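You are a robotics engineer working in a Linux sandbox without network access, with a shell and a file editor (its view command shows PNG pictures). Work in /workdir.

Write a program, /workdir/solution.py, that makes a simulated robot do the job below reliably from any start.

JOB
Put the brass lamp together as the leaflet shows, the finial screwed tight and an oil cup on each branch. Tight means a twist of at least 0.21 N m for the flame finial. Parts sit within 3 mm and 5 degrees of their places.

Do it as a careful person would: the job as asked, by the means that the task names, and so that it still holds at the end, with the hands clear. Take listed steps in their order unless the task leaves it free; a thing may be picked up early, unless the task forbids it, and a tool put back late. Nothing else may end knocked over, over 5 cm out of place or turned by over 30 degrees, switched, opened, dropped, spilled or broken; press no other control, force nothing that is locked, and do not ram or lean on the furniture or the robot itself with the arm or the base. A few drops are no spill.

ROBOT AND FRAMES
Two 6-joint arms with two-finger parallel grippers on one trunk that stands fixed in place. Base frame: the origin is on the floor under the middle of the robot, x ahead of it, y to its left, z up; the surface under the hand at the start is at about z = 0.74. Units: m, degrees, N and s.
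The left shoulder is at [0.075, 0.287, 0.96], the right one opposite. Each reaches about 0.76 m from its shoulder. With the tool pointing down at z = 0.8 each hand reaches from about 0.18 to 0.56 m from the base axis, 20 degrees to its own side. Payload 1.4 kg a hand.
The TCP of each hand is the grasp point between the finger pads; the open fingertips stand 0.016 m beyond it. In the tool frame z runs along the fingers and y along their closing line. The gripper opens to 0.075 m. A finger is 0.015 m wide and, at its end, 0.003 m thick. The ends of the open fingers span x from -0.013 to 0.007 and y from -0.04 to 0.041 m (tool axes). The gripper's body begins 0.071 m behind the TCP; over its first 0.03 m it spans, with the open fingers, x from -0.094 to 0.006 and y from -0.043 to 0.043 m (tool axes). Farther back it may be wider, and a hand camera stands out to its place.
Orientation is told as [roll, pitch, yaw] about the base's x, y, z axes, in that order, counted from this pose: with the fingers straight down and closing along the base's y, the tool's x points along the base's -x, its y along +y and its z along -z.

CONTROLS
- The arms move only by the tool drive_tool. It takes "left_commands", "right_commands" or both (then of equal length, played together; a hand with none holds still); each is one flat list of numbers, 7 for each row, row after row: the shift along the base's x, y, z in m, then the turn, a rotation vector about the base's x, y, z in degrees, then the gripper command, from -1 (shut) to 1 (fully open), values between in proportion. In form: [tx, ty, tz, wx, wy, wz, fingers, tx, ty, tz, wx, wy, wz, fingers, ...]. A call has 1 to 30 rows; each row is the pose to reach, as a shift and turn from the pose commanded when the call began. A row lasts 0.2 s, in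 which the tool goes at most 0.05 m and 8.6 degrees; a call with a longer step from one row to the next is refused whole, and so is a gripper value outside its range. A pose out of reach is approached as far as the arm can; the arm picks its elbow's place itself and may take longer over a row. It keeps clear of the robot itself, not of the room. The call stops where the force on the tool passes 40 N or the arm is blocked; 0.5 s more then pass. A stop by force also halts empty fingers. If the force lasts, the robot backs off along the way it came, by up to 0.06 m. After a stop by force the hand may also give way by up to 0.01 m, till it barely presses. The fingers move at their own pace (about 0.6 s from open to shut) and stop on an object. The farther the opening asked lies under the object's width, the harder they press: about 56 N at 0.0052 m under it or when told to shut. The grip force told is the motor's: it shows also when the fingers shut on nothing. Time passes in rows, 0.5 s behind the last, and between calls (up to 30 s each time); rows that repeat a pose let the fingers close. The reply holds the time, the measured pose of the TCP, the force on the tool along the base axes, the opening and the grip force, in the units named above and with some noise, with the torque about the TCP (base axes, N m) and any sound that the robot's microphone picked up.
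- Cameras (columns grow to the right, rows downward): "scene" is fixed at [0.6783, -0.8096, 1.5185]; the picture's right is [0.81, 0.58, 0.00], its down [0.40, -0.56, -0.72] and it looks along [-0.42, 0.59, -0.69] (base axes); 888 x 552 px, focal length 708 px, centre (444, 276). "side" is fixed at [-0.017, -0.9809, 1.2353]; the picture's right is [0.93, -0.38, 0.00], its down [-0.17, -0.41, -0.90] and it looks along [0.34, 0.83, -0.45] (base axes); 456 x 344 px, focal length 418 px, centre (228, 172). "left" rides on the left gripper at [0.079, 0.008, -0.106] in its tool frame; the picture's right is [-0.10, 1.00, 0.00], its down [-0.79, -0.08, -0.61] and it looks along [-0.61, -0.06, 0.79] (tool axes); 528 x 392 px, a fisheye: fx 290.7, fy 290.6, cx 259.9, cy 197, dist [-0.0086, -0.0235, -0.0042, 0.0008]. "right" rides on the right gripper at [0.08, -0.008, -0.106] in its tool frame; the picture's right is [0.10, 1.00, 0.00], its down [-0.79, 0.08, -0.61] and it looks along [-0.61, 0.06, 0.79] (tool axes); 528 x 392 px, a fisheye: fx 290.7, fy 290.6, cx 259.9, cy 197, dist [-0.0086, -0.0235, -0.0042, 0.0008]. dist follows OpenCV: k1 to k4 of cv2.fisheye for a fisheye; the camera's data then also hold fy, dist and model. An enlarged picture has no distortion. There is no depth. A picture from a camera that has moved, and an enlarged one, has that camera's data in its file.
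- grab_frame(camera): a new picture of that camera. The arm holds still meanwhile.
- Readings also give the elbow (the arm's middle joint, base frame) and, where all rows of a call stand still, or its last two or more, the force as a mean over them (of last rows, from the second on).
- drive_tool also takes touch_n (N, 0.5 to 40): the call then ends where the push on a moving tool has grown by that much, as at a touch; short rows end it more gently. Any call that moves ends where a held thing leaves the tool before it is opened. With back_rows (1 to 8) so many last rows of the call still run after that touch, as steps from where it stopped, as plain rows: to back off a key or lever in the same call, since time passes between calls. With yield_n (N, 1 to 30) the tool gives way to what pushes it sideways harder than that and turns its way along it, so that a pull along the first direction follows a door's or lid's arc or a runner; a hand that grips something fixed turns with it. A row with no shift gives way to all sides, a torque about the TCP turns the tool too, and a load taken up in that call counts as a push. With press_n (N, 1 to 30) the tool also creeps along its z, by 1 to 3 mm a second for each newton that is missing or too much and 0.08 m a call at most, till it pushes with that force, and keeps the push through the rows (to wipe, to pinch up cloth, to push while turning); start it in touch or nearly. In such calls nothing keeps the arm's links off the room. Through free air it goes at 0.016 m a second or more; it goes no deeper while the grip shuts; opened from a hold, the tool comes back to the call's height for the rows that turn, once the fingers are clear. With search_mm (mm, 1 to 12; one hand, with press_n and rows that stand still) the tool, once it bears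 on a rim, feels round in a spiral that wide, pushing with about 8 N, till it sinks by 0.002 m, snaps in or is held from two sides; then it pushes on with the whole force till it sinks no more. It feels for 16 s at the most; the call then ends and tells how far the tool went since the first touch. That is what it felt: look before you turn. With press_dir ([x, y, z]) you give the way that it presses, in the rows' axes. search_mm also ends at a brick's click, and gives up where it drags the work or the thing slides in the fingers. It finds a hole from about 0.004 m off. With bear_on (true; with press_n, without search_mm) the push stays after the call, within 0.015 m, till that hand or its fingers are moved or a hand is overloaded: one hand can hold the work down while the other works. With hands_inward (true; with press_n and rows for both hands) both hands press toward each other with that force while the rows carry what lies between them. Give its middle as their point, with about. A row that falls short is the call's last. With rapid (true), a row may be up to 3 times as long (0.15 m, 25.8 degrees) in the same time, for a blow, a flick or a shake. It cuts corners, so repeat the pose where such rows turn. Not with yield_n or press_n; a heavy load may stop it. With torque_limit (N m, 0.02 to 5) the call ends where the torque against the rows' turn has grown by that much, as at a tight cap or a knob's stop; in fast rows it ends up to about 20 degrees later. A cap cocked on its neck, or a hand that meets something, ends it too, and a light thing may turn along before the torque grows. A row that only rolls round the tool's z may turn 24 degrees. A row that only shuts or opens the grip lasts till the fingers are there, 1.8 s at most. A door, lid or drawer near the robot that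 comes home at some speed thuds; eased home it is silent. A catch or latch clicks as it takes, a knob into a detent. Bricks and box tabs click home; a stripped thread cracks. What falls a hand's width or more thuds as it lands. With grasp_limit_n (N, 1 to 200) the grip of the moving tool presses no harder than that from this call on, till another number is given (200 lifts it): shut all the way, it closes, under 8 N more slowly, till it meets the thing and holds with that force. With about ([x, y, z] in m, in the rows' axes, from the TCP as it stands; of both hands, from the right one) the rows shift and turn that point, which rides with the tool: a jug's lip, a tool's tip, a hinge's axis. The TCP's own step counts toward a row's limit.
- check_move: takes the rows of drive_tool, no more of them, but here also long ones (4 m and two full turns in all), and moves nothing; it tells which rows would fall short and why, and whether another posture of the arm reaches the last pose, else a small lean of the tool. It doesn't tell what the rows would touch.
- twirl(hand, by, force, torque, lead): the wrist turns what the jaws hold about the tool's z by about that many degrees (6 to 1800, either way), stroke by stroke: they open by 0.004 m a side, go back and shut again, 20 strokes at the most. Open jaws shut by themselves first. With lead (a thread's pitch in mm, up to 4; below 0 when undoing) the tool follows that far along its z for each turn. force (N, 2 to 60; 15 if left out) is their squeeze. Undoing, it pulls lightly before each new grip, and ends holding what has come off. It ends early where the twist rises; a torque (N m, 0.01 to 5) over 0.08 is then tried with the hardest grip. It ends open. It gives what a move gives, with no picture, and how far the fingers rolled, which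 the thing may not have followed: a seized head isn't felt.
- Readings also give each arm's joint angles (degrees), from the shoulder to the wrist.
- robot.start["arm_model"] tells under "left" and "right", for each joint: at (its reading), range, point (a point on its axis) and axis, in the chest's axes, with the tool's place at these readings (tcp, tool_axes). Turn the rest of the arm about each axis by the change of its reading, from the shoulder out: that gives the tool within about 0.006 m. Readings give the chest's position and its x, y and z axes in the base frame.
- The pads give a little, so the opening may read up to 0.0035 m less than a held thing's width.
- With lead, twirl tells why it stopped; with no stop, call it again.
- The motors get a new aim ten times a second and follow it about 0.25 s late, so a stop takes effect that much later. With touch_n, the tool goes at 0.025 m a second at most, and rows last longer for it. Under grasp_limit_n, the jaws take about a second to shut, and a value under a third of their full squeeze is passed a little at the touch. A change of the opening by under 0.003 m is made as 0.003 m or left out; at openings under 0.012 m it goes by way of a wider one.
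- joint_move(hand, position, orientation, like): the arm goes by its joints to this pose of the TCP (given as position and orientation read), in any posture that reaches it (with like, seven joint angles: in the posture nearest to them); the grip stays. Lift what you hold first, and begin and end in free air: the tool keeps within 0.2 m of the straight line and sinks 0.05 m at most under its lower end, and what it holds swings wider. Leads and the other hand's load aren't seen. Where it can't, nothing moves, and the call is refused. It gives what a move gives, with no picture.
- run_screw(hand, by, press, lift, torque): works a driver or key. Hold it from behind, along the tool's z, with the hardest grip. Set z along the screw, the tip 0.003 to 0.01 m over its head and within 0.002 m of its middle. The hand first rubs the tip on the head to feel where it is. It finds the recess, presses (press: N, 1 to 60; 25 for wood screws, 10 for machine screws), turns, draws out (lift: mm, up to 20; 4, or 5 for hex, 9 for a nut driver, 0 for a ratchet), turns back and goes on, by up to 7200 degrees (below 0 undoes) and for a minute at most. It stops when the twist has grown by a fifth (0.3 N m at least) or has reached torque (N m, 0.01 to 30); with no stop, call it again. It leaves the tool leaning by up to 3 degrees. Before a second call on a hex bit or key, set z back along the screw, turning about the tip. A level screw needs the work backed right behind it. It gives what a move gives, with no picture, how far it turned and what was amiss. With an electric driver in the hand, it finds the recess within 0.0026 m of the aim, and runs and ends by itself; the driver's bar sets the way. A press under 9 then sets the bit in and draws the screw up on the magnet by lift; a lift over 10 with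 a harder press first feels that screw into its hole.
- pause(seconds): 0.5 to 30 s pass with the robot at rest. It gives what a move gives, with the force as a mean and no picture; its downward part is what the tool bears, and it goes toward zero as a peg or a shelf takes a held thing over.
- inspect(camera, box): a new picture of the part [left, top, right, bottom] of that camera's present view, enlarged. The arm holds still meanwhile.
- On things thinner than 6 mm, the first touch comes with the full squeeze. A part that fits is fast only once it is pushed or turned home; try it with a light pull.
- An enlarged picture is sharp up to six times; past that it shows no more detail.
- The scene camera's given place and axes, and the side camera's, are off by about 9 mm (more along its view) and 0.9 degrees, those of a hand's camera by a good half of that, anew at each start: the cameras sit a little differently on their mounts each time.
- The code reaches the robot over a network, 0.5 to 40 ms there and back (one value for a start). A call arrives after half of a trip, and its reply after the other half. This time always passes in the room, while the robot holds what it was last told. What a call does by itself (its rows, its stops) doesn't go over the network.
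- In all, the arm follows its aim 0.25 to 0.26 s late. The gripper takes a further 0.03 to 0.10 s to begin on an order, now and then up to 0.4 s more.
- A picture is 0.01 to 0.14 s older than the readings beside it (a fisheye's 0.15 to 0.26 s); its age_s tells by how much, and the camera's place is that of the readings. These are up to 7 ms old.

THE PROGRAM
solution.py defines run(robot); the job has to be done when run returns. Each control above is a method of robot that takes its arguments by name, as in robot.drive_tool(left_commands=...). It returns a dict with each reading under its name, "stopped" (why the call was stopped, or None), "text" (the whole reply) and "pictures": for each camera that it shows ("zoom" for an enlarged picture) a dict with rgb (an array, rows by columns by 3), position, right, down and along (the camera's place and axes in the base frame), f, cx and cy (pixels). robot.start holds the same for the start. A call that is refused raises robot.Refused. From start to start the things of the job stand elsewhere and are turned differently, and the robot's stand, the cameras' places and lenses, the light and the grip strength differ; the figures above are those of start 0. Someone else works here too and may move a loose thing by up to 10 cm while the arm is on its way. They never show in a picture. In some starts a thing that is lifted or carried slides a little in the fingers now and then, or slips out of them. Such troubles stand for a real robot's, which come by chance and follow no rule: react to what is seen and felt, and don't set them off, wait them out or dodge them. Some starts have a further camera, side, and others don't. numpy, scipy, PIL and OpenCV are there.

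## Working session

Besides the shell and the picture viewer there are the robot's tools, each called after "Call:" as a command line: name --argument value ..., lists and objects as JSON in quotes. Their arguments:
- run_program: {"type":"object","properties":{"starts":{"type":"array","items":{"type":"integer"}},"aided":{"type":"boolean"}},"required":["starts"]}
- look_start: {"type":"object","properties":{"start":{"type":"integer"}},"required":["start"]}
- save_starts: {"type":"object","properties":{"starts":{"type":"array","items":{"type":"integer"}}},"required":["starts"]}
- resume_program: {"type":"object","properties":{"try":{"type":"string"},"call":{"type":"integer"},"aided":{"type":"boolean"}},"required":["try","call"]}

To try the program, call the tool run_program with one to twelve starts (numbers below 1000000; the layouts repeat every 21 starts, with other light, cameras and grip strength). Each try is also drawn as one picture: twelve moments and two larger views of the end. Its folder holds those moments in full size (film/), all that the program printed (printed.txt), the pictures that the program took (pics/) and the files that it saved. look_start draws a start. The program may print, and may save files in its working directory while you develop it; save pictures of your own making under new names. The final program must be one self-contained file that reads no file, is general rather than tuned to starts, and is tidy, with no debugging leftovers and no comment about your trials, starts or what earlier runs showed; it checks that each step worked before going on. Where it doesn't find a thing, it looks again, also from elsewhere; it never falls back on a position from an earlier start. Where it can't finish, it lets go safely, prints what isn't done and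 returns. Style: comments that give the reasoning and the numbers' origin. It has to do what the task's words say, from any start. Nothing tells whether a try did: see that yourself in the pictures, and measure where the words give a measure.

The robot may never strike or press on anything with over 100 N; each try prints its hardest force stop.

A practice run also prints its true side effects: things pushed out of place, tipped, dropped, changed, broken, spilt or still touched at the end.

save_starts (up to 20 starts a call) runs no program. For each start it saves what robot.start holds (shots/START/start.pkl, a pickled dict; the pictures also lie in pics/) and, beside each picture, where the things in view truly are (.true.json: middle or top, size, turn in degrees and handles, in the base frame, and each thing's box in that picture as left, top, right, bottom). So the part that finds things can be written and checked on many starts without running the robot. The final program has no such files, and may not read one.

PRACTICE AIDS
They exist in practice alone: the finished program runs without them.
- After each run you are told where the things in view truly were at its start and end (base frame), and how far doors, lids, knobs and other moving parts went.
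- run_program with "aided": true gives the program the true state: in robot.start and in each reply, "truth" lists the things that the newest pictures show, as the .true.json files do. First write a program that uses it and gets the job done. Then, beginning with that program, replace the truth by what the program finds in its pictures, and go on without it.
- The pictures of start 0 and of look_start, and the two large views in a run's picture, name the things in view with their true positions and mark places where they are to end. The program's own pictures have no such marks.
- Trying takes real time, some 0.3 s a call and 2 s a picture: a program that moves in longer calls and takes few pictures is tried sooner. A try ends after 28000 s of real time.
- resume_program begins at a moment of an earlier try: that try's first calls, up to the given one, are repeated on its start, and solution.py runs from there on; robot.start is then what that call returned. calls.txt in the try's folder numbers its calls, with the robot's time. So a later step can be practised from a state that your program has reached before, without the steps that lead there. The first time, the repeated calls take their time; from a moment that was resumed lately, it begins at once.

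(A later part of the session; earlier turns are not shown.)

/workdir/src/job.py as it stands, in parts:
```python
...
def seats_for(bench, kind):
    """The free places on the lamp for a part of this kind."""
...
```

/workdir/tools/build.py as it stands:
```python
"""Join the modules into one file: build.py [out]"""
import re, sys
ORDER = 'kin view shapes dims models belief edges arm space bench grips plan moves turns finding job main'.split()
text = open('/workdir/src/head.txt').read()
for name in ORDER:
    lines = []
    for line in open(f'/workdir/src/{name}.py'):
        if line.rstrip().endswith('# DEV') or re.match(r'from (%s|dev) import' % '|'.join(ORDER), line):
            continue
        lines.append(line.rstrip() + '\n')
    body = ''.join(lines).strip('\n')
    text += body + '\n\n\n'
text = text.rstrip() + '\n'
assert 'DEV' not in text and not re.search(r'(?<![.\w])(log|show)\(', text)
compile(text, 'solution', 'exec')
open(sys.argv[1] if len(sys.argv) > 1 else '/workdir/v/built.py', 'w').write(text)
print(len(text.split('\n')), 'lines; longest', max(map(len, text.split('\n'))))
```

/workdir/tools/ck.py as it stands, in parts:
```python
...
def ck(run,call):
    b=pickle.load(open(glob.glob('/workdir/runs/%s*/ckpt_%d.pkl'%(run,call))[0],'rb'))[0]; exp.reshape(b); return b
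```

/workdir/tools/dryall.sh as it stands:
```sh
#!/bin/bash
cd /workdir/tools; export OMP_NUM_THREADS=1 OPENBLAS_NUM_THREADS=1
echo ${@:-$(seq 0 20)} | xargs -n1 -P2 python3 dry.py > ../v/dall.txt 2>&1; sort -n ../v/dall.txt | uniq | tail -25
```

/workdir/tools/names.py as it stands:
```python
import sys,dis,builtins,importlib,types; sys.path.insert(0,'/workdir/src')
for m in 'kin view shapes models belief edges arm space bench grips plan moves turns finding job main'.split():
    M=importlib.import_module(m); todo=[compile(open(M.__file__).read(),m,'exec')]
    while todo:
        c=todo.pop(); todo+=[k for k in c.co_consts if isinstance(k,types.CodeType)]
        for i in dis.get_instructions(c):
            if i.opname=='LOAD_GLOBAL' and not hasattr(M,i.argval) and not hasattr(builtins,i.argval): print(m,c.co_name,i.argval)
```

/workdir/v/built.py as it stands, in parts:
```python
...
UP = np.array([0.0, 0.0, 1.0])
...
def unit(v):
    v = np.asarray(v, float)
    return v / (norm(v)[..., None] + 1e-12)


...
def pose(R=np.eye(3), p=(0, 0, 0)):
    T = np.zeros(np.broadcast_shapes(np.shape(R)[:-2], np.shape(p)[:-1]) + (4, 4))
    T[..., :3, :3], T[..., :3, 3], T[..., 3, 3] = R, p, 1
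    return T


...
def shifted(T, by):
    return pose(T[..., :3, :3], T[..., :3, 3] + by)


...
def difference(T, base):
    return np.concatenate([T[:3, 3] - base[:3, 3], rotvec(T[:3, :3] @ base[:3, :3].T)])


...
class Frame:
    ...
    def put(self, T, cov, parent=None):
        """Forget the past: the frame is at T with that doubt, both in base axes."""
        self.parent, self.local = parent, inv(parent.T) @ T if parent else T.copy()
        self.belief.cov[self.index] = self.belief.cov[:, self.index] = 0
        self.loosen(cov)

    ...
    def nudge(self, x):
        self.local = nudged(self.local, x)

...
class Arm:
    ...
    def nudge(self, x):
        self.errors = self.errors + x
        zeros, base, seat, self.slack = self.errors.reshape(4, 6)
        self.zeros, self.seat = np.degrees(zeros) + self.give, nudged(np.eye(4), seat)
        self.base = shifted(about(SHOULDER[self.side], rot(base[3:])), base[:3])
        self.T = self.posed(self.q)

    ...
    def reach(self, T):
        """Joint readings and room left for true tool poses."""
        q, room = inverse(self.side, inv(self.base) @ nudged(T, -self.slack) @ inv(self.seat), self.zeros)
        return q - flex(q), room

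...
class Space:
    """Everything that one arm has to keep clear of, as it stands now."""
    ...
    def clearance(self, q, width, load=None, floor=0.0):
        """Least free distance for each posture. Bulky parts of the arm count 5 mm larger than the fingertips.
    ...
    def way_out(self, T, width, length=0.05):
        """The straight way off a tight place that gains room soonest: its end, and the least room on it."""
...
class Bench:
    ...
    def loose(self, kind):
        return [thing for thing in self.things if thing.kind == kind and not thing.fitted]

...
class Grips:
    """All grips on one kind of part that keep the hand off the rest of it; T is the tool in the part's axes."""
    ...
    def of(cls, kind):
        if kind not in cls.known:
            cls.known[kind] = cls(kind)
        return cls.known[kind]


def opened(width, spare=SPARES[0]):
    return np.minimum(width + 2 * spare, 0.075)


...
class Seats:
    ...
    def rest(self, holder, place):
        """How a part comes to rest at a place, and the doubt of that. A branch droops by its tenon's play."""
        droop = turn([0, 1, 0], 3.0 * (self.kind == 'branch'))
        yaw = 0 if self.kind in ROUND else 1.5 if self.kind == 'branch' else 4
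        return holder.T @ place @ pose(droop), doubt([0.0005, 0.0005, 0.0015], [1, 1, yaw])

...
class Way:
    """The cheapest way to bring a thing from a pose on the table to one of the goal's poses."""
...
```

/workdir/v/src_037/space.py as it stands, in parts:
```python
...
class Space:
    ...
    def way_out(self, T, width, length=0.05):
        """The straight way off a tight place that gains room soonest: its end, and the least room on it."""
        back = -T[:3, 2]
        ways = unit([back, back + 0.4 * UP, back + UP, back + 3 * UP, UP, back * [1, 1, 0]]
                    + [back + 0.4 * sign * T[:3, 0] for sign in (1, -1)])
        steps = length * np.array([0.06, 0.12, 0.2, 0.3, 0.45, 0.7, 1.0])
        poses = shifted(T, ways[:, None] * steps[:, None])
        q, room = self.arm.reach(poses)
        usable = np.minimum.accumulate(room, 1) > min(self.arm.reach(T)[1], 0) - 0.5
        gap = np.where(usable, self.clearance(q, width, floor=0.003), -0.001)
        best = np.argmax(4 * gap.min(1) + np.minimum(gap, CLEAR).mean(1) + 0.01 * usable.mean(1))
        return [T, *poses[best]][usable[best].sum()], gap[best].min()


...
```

```bash
cd /workdir && cat tools/ck.py tools/dry.py; sed -n 460,470p runs/039_start140/calls.txt | cut -c1-700; grep -h "^4[56][0-9] right" runs/039_start140/bend.txt | cut -c1-100
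```

```text
from sim0 import *
import exp, glob, warnings; warnings.simplefilter('ignore')
DEV.on=False
def ck(run,call):
    b=pickle.load(open(glob.glob('/workdir/runs/%s*/ckpt_%d.pkl'%(run,call))[0],'rb'))[0]; exp.reshape(b); return b
"""Kinematic dry run: perfect arms, no pictures."""
from sim0 import *
import warnings; warnings.simplefilter("ignore")
import finding, job, exp, dev, moves, turns
from job import *
class Dry:
    Refused=RuntimeError
    def __init__(self,s):
        self.start=pickle.load(open(f'/workdir/shots/{s}/start.pkl','rb')); self.T={a:read_pose(self.start,a) for a in SIDES}; self.w={a:.075 for a in SIDES}; self.n=0
    def check_move(self,**kw): return {}
    def drive_tool(self,**kw):
        self.n+=1; DEV.calls+=1
        for a in SIDES:
            if a+'_commands' in kw:
                r=np.reshape(kw[a+'_commands'],(-1,7))[-1]; self.T[a]=nudged(self.T[a],np.r_[r[:3],np.radians(r[3:6])])
                self.w[a]=(r[6]+1)*.0375 if r[6]>-1 else DEV.width if 'grasp_limit_n' in kw else self.w[a]*(r[6]>-1 or DEV.b.arms[a=='right'].held is not None)
        out={'stopped':None,'text':''}
        for a in SIDES:
            out.update({a+'_position':self.T[a][:3,3],a+'_orientation':Rotation.from_matrix(self.T[a][:3,:3]@DOWN).as_euler('xyz',degrees=True),a+'_grip_width':self.w[a],a+'_contact_force':[0,0,0],a+'_ft_torque':[0,0,0]})
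        return out
Arm.FRICTION=np.zeros(6); Arm.BACKLASH=0; WEIGHT.update({k:0 for k in WEIGHT})
Bench.snap=lambda *a,**k:None
Bench.measure=lambda *a,**k:True
Spanner.run=lambda s:(s.rehearse(),withdraw(s.bench,s.arm),setattr(s.bench,'tight',True),s.finial.frame.put(s.foot.T@s.finial.fitting.place,doubt(.001,1),s.foot.frame))
DEV.save=lambda b:None
def found(b):
    for t in b.lost(): t.lost=False
job.find_all=found; job.review=lambda *a:None; job.Chart=lambda *a:None
def fixtures(s):
    f='/workdir/v/fix%d.pkl'%(s%21)
    return pickle.load(open(f,'rb'))
def dry(s):
    b=DEV.b=Bench(Dry(s))
    for t in truth(s):
        k,T=true_pose(t); b.things.append(Thing(b,k,T,doubt(.001,1))); b.things[-1].fitted=k=='foot'; b.things[-1].lost=False
    v=View(b.robot.start['pictures']['scene']); v.camera=b.cameras['scene']; b.chart=finding.Chart(b,v); b.ground=firm_ground(b,[b.chart])
    for k,T in fixtures(s).items(): b.things.append(Thing(b,k,T,doubt(.001,1))); b.things[-1].lost=False
    for a in b.arms: park(b,a)
    return b
def cheat(b,thing):
    s=seats_for(b,thing.kind); thing.frame.put(s.poses[0],doubt(.001,1),s.holders[0].frame); thing.fitted=True
    for a in b.arms: a.held=None
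if __name__=='__main__':
    for s in map(int,sys.argv[1:]) if sys.argv[1:] else range(21):
        DEV.on=True; DEV.f=open('/workdir/v/dry%d.txt'%s,'w'); DEV.calls=0
        b=dry(s); t0=time.time(); end='ok'
        try: assemble(b); end='ok' if not steps_left(b) else 'LEFT '+steps_left(b)[0][0]
        except Trouble as e: end='FAILED %s'%e
        out=[]
        for l in open('/workdir/v/dry%d.txt'%s):
            w=l.split()[1:]
            if w[0]=='PLAN': out.append(w[1][:2]+w[2][:3]+('@'+w[-1] if w[-1]!='0' else ''))
            elif w[0]=='RELAY': out.append('R(%s %s)'%(w[1][:2],w[3][:3]))
            elif w[0] in('RAKE','FORK'): out.append(w[0].lower())
            elif w[0]=='TROUBLE': out.append('['+' '.join(w[1:6])+']')
        print(s,'%ds'%(time.time()-t0),b.robot.n,end,' '.join(out)[:420],flush=True)
460 432.6 s drive_tool
461 434.2 s drive_tool
462 437.5 s drive_tool
463 438.7 s drive_tool
464 440.1 s drive_tool
465 440.1 s check_move
466 442.1 s drive_tool
467 443.6 s drive_tool
468 445.2 s drive_tool
469 446.3 s drive_tool
470 446.4 s check_move
450 right branch 2 61.88 55.801 104.577 -71.107 146.777 -88.51 -0.318 0.479 0.071 1.379 -2.709 0.435
```

```bash
cd /workdir && cat src/turns.py src/main.py
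```

```text
from moves import *


# --- Turning things round the rod ----------------------------------------------------------------------------

def wrapped(degrees, period=360):
    return (degrees + period / 2) % period - period / 2


def stretch(good):
    """First and last place of the longest unbroken run of true values."""
    ends = np.flatnonzero(np.diff(np.r_[0, good, 0])).reshape(-1, 2)
    return ends[np.argmax(ends[:, 1] - ends[:, 0])] - [0, 1] if len(ends) else (0, 0)


LEAD = 4.5      # degrees that the hand goes round before it meets the branch: 5 mm at that radius


def nudges(sign):
    """Tool poses, in a branch's axes, with the tips of the shut fingers 5 mm beside its lowest bend."""
    R = np.array([tilted(azimuth, tilt) @ turn(UP, roll) for azimuth in range(0, 360, 20)
                  for tilt in (8, 22, 35, 46, 55) for roll in (-80, -40, 0, 40, 80)])
    T, tree = pose(R, [0.047, -0.035 * sign, 0.0] - R @ [0, 0, 0.016]), cKDTree(SHAPE['branch'].skin())
    for _ in range(4):
        centres, radii = hand_balls(T, 0.0)
        T = shifted(T, np.outer((tree.query(centres, distance_upper_bound=0.04)[0] - radii).min(1) - 0.005, [0, sign, 0]))
    return T[np.abs(apply(T, [0, 0, 0.012])[:, 1] + 0.015 * sign) < 0.011]


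def best_stroke(bench, ring, left):
    """The best way to push a branch round by that many degrees, or by some of them: arm, branch, pose, degrees."""
    branches, G = bench.fitted('branch'), nudges(np.sign(left))
    steps = np.linspace(0, left + LEAD * np.sign(left), int(abs(left) / 8) + 3)
    orbit = np.array([about(ring.T[:3, 3], R) for R in turn(UP, steps)])
    T = orbit @ (np.array([branch.T for branch in branches])[:, None] @ G)[:, :, None]
    best = np.inf, None
    for arm in bench.arms:
        first = strain(arm, standoff(T[:, :, 0], 0.04)) / 2 + [branch.failed(arm, G) for branch in branches]
        worst = np.maximum.accumulate(strain(arm, T), -1) * 1.5
        # The branches go round with the hand, so they matter only at the start.
        usable, later = np.isfinite(first + worst[..., 1]), Space(bench, arm, branches, other=False)
        q = arm.reach(np.array([standoff(T[usable, 0], by) for by in (0, 0.018, 0.04)]))[0]
        first[usable] += crowding(Space(bench, arm, other=False).clearance(q, 0.0).min(0), 0.003)
        bound = np.where(np.abs(steps) < 2 * LEAD, np.inf, first[..., None] + worst + np.abs(steps - steps[-1]) / 20)

        def surcharge(i, j, k):
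            way = T[i[:, None], j[:, None], (k[:, None] * np.linspace(0, 1, 5)).astype(int)]
            return crowding(later.clearance(arm.reach(way)[0], 0.0).min(1), 0.005)

        cost, place = cheapest(bound, surcharge, best[0])
        if place:
            best = cost, (arm, branches[place[0]], G[place[1]], steps[place[2]])
    if not best[1]:
        raise Trouble('no branch can be reached to turn the ring')
    return best[1]


def turn_ring(bench, degrees):
    """Turn the ring, which is loose on the rod till the finial is tight, by pushing a branch round."""
    ring = bench.fitted('ring')[0]
    goal = heading(ring.T[:3, 0]) + degrees
    for _ in range(5):
        left = wrapped(goal - heading(ring.T[:3, 0]))
        if abs(left) < 8:
            return
        arm, branch, G, by = best_stroke(bench, ring, left)
        log('FORK', left, by, arm.side, G[:3, 2], heading(branch.T[:3, 0]))  # DEV
        branch.failures.append((arm, G))
        park(bench, bench.other(arm))
        arm.grip(0.0)
        travel(bench, arm, standoff(branch.T @ G, 0.04))
        compare(bench, whole(ring, branch), [arm.side])
        arm.settle(branch.T @ G, 0.002, 2)
        steps = np.r_[np.linspace(0, by, int(abs(by) / 6) + 2)[1:], by - LEAD * np.sign(by)]
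        arm.follow([about(ring.T[:3, 3], R) @ branch.T @ G for R in turn(UP, steps)], 0.006)
        branch.failures.pop()
        ring.frame.local = ring.frame.local @ pose(turn(UP, steps[-1]))
        ring.frame.loosen(resting(0.0003, 4))
        for other in bench.fitted('branch'):
            other.frame.loosen(doubt(0.0003, 1.5))
        withdraw(bench, arm)
        if compare(bench, whole(ring, *bench.fitted('branch')), [arm.side, 'scene']).max() < 1:
            raise Trouble('the ring is not to be seen after turning')
        log('   ring', wrapped(goal - heading(ring.T[:3, 0])))  # DEV


class Spanner:
    """The hand as a spanner for the finial.

    The rod's top is mostly too high and too far for the hand to stand over it and twirl, so the hand leans,
    takes the finial by its round base and swings round the rod, stroke by stroke."""
    OPEN, PAD, PINCH = 0.044, np.array([0, 0, 0.0095]), 0.009     # the fingertips stay clear of the bead
    PITCH = 0.00125     # m a turn: an M8 thread
    # N m, as a mean of three readings that each scatter by 0.04; the task asks for 0.21. A weak grip begins
    # to slide at about the lower figure, and at twice the higher one the whole lamp would turn.
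    FIRM, TIGHT = 0.29, 0.36

    def __init__(self, bench):
        self.bench, choices = bench, []
        self.foot, self.bead, self.finial = (bench.fitted(kind)[0] for kind in ('foot', 'bead', 'finial'))
        for arm in bench.arms:
            azimuths = heading(self.foot.T[:3, 3] - SHOULDER[arm.side]) + np.arange(90, -91, -5.0)
            space = Space(bench, arm, [self.finial, self.bead], other=False)
            for self.tilt in (30, 40, 50, 60, 70):
                T = self.hand(azimuths, LEVELS['finial'] + 0.004)
                cost = strain(arm, T)
                good = cost < 0.8
                good[good] = space.clearance(arm.reach(T[good])[0], self.OPEN) > 0.008
                first, last = stretch(good)
                spare = max(last - first - 24, 0) // 2
                arc, middle = slice(first + spare, last - spare + 1), T[(first + last) // 2]
                cost = 1.5 * cost[arc].mean() + self.tilt / 300 - len(azimuths[arc]) / 12 + self.foot.failed(arm, middle[None])[0]
                choices += [(cost, self.tilt, azimuths[arc], arm, middle)] * (len(azimuths[arc]) > 7)
        if not choices:
            raise Trouble('there is no room to turn the finial')
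        _, self.tilt, arc, self.arm, middle = min(choices, key=lambda choice: choice[0])
        self.foot.failures.append((self.arm, middle))
        self.stations, self.errors = np.linspace(arc[0], arc[-1], 5), np.zeros((5, 6))
        self.azimuth = self.door = arc[0]
        log('spanner', self.arm.side, self.tilt, self.stations)  # DEV

    def hand(self, azimuth, height=None):
        R, height = tilted(azimuth, self.tilt), height or self.finial.frame.local[2, 3]
        return pose(R, apply(self.foot.T, [0, 0, height + self.PINCH]) - R @ self.PAD)

    def gap(self):
        return self.finial.T[2, 3] - self.bead.T[2, 3] - (LEVELS['finial'] - LEVELS['bead'])

    def look(self):
        return compare(self.bench, whole(self.bead, self.finial), [self.arm.side])[0, 1] == 1

    def rehearse(self):
        """Go once round the arc with open fingers, and note at each station how the arm's reading errs."""
        bench, arm = self.bench, self.arm
        park(bench, bench.other(arm))
        arm.grip(self.OPEN)
        poses = self.hand(self.stations)
        ways = [Space(bench, arm).way_out(T, self.OPEN) for T in poses]
        door = np.argmax([min(room, 0.005) + 0.1 * norm(difference(end, poses[k])[:3]) + 0.0001 * k
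                          for k, (end, room) in enumerate(ways)])
        at = self.door = self.stations[door]
        outer = ways[door][0]
        travel(bench, arm, outer)
        self.look()
        arm.follow([nudged(self.hand(at), 0.35 * difference(outer, self.hand(at)))])
        if not self.look() and not witnessed(bench, self.finial, self.bead):
            self.finial.fitted, self.finial.lost = False, True
            raise Trouble('the finial is not on the rod')
        if norm(difference(arm.T, self.hand(at))[:3]) > 0.06:
            raise Trouble('the hand does not see the finial')
        for k in range(4, -1, -1):
            arm.follow(self.hand(np.linspace(at, self.stations[k], int(abs(at - self.stations[k]) / 8) + 2)))
            at = self.stations[k]
            self.look()
            self.errors[k] = difference(arm.read, arm.T)

    def swing(self, end, free):
        azimuths = np.linspace(self.azimuth, end, int(abs(end - self.azimuth) / 6) + 2)[1:]
        errors = np.array([np.interp(-azimuths, -self.stations, e) for e in self.errors.T]).T
        self.arm.steer(inverse(self.arm.side, np.array([*map(nudged, self.hand(azimuths), errors)]))[0], free)
        self.azimuth = end

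    def follow_up(self, turned):
        """See how far the finial has gone with a stroke: all the way, or less where the fingers slid."""
        start, frame = self.finial.T, self.finial.frame
        self.foot.frame.loosen(resting(0.0005, 0))
        for share in (1, 0.75, 0.5, 0.25, 0):
            T = pose(turn(UP, -share * turned + heading(start[:3, 0])), start[:3, 3] - UP * self.PITCH * share * turned / 360)
            frame.put(T, doubt([0.0003, 0.0003, 0.0005], [0.5, 0.5, 12]), self.foot.frame)
            if self.look():
                log('   stroke', turned, share, self.gap() * 1000, heading(self.finial.T[:3, 0]))  # DEV
                return True
        frame.put(start, doubt([0.0003, 0.0003, 0.001], [0.5, 0.5, 45]), self.foot.frame)
        return False

    def tighten(self, idle):
        """One stroke in short steps with the hardest grip, till the twist is high or stalls. Gives its peak."""
        arm, twists = self.arm, [0.0, 0.0]
        for end in np.arange(self.azimuth - 5, self.stations[-1] - 1, -5):
            self.swing(end, False)
            twists.append(arm.twist - idle)
            log('      twist', end, twists[-1], arm.force)  # DEV
            means = np.convolve(twists, np.ones(3) / 3, 'valid')
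            if means[-1] > self.TIGHT or means[-1] < means.max() > self.FIRM:
                break
            arm.working = max(means[-1], 0)
        return means.max()

    def run(self):
        """Run the finial down in a light grip that would slide if it bound, and tighten it in short steps."""
        arm, first, last, idle, unseen, peak = self.arm, self.stations[0], self.stations[-1], [0.0], 0, 0.0
        self.rehearse()
        for _ in range(4500 // int(first - last)):
            start, firm = first, peak > self.FIRM       # a twist that has stalled gets one more stroke
            near = firm or self.gap() < 0.0016 or idle[-1] > np.median(idle) + 0.15
            if near:
                # The flame is wider than the base: begin where the fingers shut beside it, not on its edges.
                starts = np.arange(first, last + 20, -5)
                start = starts[np.argmax(np.abs(wrapped(starts - heading(self.finial.T[:3, 0]), 180)) < 40)]
                self.swing(start, True)
            DEV.width = 0.026  # DEV
            arm.grip(0.0, 200 if near else 12)
            if arm.width < 0.015:
                raise Trouble('the fingers missed the finial')
            if near:
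                peak = self.tighten(np.clip(np.median(idle), 0, 0.15))
            else:
                self.swing(last, False)
                idle.append(arm.twist)
            turned, tight = start - self.azimuth, firm or peak > self.TIGHT
            self.bench.tight = tight and self.gap() < 0.003
            arm.relax()
            arm.grip(self.OPEN)
            self.swing(self.door if tight else first, True)
            unseen = 0 if self.follow_up(turned) else unseen + 1
            if tight:
                withdraw(self.bench, arm)
                if not self.bench.tight:
                    raise Trouble('the finial binds before it is down')
                return
            if unseen > 1:
                raise Trouble('the finial is not to be seen between the fingers')
        raise Trouble('the finial does not get tight')
from job import *


def run(robot):
    bench = Bench(robot)
    DEV.bench = bench  # DEV
    try:
        get_ready(bench)
        assemble(bench)
    except Trouble as trouble:
        print(f'Cannot go on: {trouble}.')
    left = [name for name, _ in steps_left(bench)]
    if left:
        recover(bench)
    print('Not done: ' + ', '.join(left) + '.' if left else 'The lamp is together and its finial is tight.')
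```

```bash
cd /workdir/tools && cat > t20.py <<'E'
from ck import *
from job import *
b=ck('039_start140',416); arm=b.arms[1]
seats=seats_for(b,'branch'); G=Grips.of('branch')
thing=[t for t in b.loose('branch') if Way(b,t,seats).arm and Way(b,t,seats).grip==1775][0]
T,cov=seats.rest(seats.holders[1],seats.places[1]); thing.frame.put(T,cov,seats.holders[1].frame)
arm.T=thing.T@G.T[1775]@pose(p=[-.0017,.0046,0]); arm.q=arm.reach(arm.T)[0]; print(arm.q, arm.T)
b.arms[0].q=b.arms[0].reach(b.arms[0].home)[0]; b.arms[0].nudge(0)
sp=Space(b,arm)
for w in opened(0.0259,np.linspace(.009,.003,4)): print(w,sp.clearance(arm.q,w,floor=.005)*1000)
w=opened(.0259)
end,g=sp.way_out(arm.T,w); print(difference(end,arm.T)*1000,g*1000)
T=arm.T; back=-T[:3,2]
ways = unit([back, back + 0.4 * UP, back + UP, back + 3 * UP, UP, back * [1, 1, 0]] + [back + 0.4 * sign * T[:3, 0] for sign in (1, -1)]+[back + k * T[:3, 0] for k in (1, -1,3,-3)])
steps = .05 * np.array([0.06, 0.12, 0.2, 0.3, 0.45, 0.7, 1.0])
poses = shifted(T, ways[:, None] * steps[:, None]); q,room=arm.reach(poses)
for k in range(len(ways)): print(ways[k],room[k],sp.clearance(q[k],w,floor=.003)*1000)
E
python3 t20.py
```

```text
[ 62.   60.3 102.9 -70.4 146.9 -94.2] [[ 0.1 -0.   1.   0.4]
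 [-1.  -0.1  0.1  0.1]
 [ 0.1 -1.  -0.   0.9]
 [ 0.   0.   0.   1. ]]
0.043899999999999995 3.001976169635676
0.0399 1.1169304983775508
0.0359 -0.796148248151805
0.0319 -1.2311728554859338
[-15.6  -1.5  47.5   0.    0.   -0. ] -0.9205438590110532
[-1.  -0.1  0. ] [18.  17.7 17.4 17.  16.4 15.5 14.6] [  2.9   3.    4.2   5.5   0.   -8.8 -19.8]
[-0.9 -0.1  0.4] [18.1 18.  17.9 17.7 17.5 17.3 17.2] [  3.9   5.    7.1   7.8   3.9  -4.6 -16.3]
[-0.7 -0.1  0.7] [18.3 18.4 18.5 18.6 18.8 19.3 20.1] [ 4.9  6.9  5.4  3.3  5.1  2.6 -4.5]
[-0.3 -0.   0.9] [18.5 18.7 19.1 19.5 20.2 21.4 23.1] [ 5.7  6.8  2.9 -0.8 -0.6 -0.9 10.1]
[0. 0. 1.] [18.6 18.9 19.4 20.  20.9 22.6 23.8] [ 5.9  6.5  2.5 -1.1 -1.2 -1.2  5.4]
[-1.  -0.1  0. ] [18.  17.7 17.4 16.9 16.3 15.4 14.4] [  2.9   2.8   4.    5.4  -0.1  -9.2 -19.8]
[-0.9 -0.5  0.1] [17.8 17.4 16.9 16.2 15.2 13.6 11.8] [  2.8   2.8   3.8   6.8   2.   -5.7 -16.3]
[-1.   0.3 -0. ] [18.2 18.1 18.1 18.  17.9 17.8 17.9] [  2.8   2.8   3.8   5.7   0.4  -8.5 -18.8]
[-0.6 -0.8  0.1] [17.7 17.2 16.5 15.7 14.4 12.3  9.9] [ 2.9  3.   3.4  6.7  6.3  0.9 -6.6]
[-0.8  0.6 -0.1] [18.4 18.6 18.8 19.1 19.5 20.4 21.5] [  2.8   2.8   3.    6.2   3.3  -4.1 -12.9]
[-0.2 -1.   0.1] [17.7 17.2 16.5 15.6 14.3 12.2  9.6] [ 3.   3.1  3.3  5.8  7.7  4.9 -4.9]
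[-0.4  0.9 -0.1] [18.6 19.  19.5 20.1 21.1 22.8 24.7] [3.  2.9 3.3 4.7 6.2 5.3 0.4]
```

```bash
cd /workdir && tools/ed <<'E'
sub('space.py',('''        """The straight way off a tight place that gains room soonest: its end, and the least room on it."""
''','''        """The straight way off a tight place that gains room soonest: its end, and the least room on it.

        After 0.02 m the fingers are off a part. From there on a way had better end early, short of the robot's
        own body, than be given up for one that hooks the part."""
'''),
('''                    + [back + 0.4 * sign * T[:3, 0] for sign in (1, -1)])''','''                    + [back + aside * T[:3, 0] for aside in (0.4, -0.4, 2, -2)])'''),
('''        usable = np.minimum.accumulate(room, 1) > min(self.arm.reach(T)[1], 0) - 0.5
        gap = np.where(usable, self.clearance(q, width, floor=0.003), -0.001)
''','''        gap = self.clearance(q, width, floor=0.003)
        usable = (room > min(self.arm.reach(T)[1], 0) - 0.5) & ((gap > -0.003) | (steps < 0.02))
        usable = np.minimum.accumulate(usable, 1)
        gap = np.where(usable, gap, np.where(usable[:, steps > 0.02][:, :1], 0.0015, -0.001))
'''))
E
cd tools; python3 t20.py | sed -n 5,12p; cp ../v/dall.txt ../v/dall_prev.txt; cd ..; time tools/dryall.sh
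```

```text
0.043899999999999995 3.001976169635676
0.0399 1.1169304983775508
0.0359 -0.796148248151805
0.0319 -1.2311728554859338
[-24.3  -2.4  25.1   0.    0.   -0. ] 1.5
[-1.  -0.1  0. ] [18.  17.7 17.4 17.  16.4 15.5 14.6] [  2.9   3.    4.2   5.5   0.   -8.8 -19.8]
[-0.9 -0.1  0.4] [18.1 18.  17.9 17.7 17.5 17.3 17.2] [  3.9   5.    7.1   7.8   3.9  -4.6 -16.3]
[-0.7 -0.1  0.7] [18.3 18.4 18.5 18.6 18.8 19.3 20.1] [ 4.9  6.9  5.4  3.3  5.1  2.6 -4.5]
Still running in the background as job /tmp/bash_jobs.1000/e5f1fbe25fa3 (pid 10886).
```

```bash
tail -26 /tmp/bash_jobs.1000/e5f1fbe25fa3/stdout | cut -c1-220; cd /workdir; python3 tools/build.py solution.py; python3 tools/build.py; python3 tools/names.py; python3 tools/unused.py v/built.py
```

```text
[-0.9 -0.1  0.4] [18.1 18.  17.9 17.7 17.5 17.3 17.2] [  3.9   5.    7.1   7.8   3.9  -4.6 -16.3]
[-0.7 -0.1  0.7] [18.3 18.4 18.5 18.6 18.8 19.3 20.1] [ 4.9  6.9  5.4  3.3  5.1  2.6 -4.5]
0 37s 322 ok di0.9 st1.1 ri0.9 sl0.3 br1.9 br2.2 br2.4@-40 fork br1.8 br2.7@-80 fork br1.9 bo0.4 be1.2 fi1.1 cu0.3 cu0.4 cu0.4 cu0.4
Mishap in fitting a cup: no free way for the left arm.
Mishap in fitting a stout: no free way for the left arm.
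Mishap in turning the branches into reach: no free way for the right arm.
1 40s 353 ok R(cu 0.0) R(fi 0.0) rake di0.9 st0.3 ri0.9 sl0.4 br1.5 br1.6 br1.8 br2.2 fork bo0.3 be1.1 fi1.7 cu0.2 cu0.2 cu0.5 cu4.0 R(cu 0.4) cu0.4
2 54s 368 ok R(cu 0.0) di0.9 st0.4 ri0.9 sl0.3 br1.6 br1.9 br2.4@-80 fork br1.6 br3.5@-80 R(br 1.0) br2.5@-100 fork br1.6 bo0.3 be1.2 fi1.7 cu0.2 cu0.2 cu0.3 cu3.2 R(cu 0.6) cu0.7
3 56s 357 ok di0.8 st0.5 ri0.9 sl0.3 br1.1 br1.8 br2.6@-40 fork br1.9 br12.@120 R(br 1.0) br2.6@80 fork br1.7 bo0.3 be1.1 fiinf R(fi 1.0) fi1.0 cu0.2 cu0.3 cu0.4 cu1.4
4 71s 375 ok R(br 0.0) rake R(br 0.0) rake R(br 0.0) di0.8 st0.4 ri0.9 sl0.4 br0.9 br1.7 br2.2 br2.6@40 fork br1.9 fork [no free way for the] bo0.3 be1.2 fiinf R(fi 1.0) fi1.0 cu0.2 cu0.2 cu0.2 cu2.7 R(cu 1.3) cu1.3
5 53s 333 ok di0.9 st0.4 ri0.9 sl0.4 br1.5 br1.6 br2.1 brinf R(br 1.1) br1.5 bo0.4 be1.1 fi1.6 cu0.2 cu0.2 cu0.5 cu0.8
6 81s 359 ok di0.8 st0.4 ri0.9 sl0.3 br1.1 br2.3@60 fork br1.6 br3.5@60 R(br 1.1) br2.5@80 fork br1.6 brinf R(br 1.0) br2.1@20 fork br1.5 bo0.3 be1.3 fi1.8 cu0.2 cu0.2 cu0.3 cu0.7
7 91s 360 ok R(br 0.0) rake di0.8 st0.3 ri0.9 sl0.4 br1.6 br2.7@40 fork br2.0 br3.2@20 R(br 1.0) br2.2@40 fork br1.5 brinf R(br 1.0) br2.6@-120 fork br1.6 bo0.3 be1.2 fi1.2 cu0.2 cu0.2 cu0.5 cu1.5
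8 98s 346 ok di0.9 st0.4 ri0.8 sl0.4 br1.4 br1.5 brinf R(br 1.0) br1.6 brinf R(br 1.0) br2.1@40 fork br1.5 bo0.3 be1.2 fi1.8 cu0.2 cu0.2 cu0.3 cu2.3
9 45s 341 ok R(br 0.0) di0.9 st0.3 ri0.9 sl0.4 br0.9 br2.1 br2.4 br2.8 R(br 1.0) br2.2@-20 fork br1.6 bo0.4 be1.1 fi1.6 cu0.2 cu0.2 cu0.3 cu0.4
10 61s 342 ok R(br 0.0) di0.9 st0.4 ri0.9 sl0.3 br0.8 br1.5 br1.9 brinf R(br 1.1) br2.3@60 fork br1.5 fork bo0.4 be1.2 fi1.1 cu0.2 cu0.2 cu0.5 cu0.7
11 64s 324 ok di0.9 st0.4 ri0.8 sl0.3 br1.6 br2.0 br3.1@60 fork br2.3 brinf R(br 1.0) br1.7 fork bo0.3 be1.1 fi1.4 cu0.2 cu0.2 cu0.3 cu1.3
12 64s 350 ok R(br 0.0) di0.9 st0.4 ri0.9 sl0.3 br1.3 br2.5@-80 fork br1.6 br3.2@-160 fork fork br2.1 brinf R(br 1.0) br1.6 bo0.3 be1.2 fi1.8 cu0.2 cu0.2 cu0.3 cu1.3
13 52s 330 ok di0.9 st0.3 ri0.9 sl0.3 br0.8 br1.7 br2.5@120 fork br1.6 brinf R(br 1.1) br1.8 fork bo0.3 be1.1 fi1.3 cu0.2 cu0.2 cu0.5 cu0.5
14 80s 351 ok di0.8 st0.3 ri0.9 sl0.3 br1.8 br1.8 br2.0 brinf R(br 1.0) br2.3@80 fork br1.5 bo0.4 be1.1 fi1.4 cu0.2 cu0.2 cu0.5 cu2.8 R(cu 0.5) cu0.6
15 100s 371 ok R(br 0.0) rake R(br 0.0) rake R(br 0.0) di0.9 st0.4 ri0.9 sl0.4 br1.6 br1.9 br1.9 brinf R(br 1.0) br2.6@-140 fork br1.5 bo0.3 be1.1 fi1.0 cu0.2 cu0.2 cu0.2 cu3.0 R(cu 0.6) cu0.6
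16 79s 337 ok di0.8 st0.7 [no free way for the] st0.9 ri0.9 sl0.4 br1.9 br2.1 br2.6@-40 fork br1.9 brinf R(br 1.0) br2.3@80 fork br1.5 bo0.3 be1.2 fi1.0 cu0.2 cu0.2 cu0.3 cu0.6
17 42s 347 ok R(br 0.0) rake R(br 0.0) di0.9 st0.4 ri0.9 sl0.3 br1.6 br1.6 br2.2 br2.6@100 fork br1.7 fork bo0.4 be1.2 fi1.7 cu0.1 cu0.2 cu1.2 cu3.0 R(cu 0.3) cu0.3
18 175s 446 ok R(br 0.0) rake R(br 0.0) rake R(br 0.0) rake R(br 0.0) R(br 0.0) R(br 0.0) R(br 0.0) rake R(br 0.0) di0.8 st0.3 ri0.9 sl0.4 br1.4 br2.6 R(br 1.1) br1.5 brinf R(br 1.1) br2.5@-100 fork br1.6 brinf R(br 1.1)
19 66s 355 ok di0.9 st0.4 ri0.9 sl0.4 br1.1 br1.9 br2.6@-40 fork br1.9 br2.8@-100 fork br1.9 bo0.4 be1.1 fiinf R(fi 0.9) fi0.9 cu0.2 cu0.3 cu0.7 cu2.5 [no free way for the] cu2.5
20 47s 366 ok R(cu 0.0) R(br 0.0) di0.8 st0.3 ri0.9 sl0.4 br1.4 br2.1 br2.5@20 fork br1.9 br3.2@-160 fork fork br2.0 bo0.3 be1.1 fi1.4 cu0.2 cu0.2 cu0.5 cu2.7 R(cu 0.7) cu0.7
2979 lines; longest 130
2979 lines; longest 130
never read: ['_', '__init__', 'paper']
bound {'pad'}
surcharge {'pad'}
dups []
long []
```

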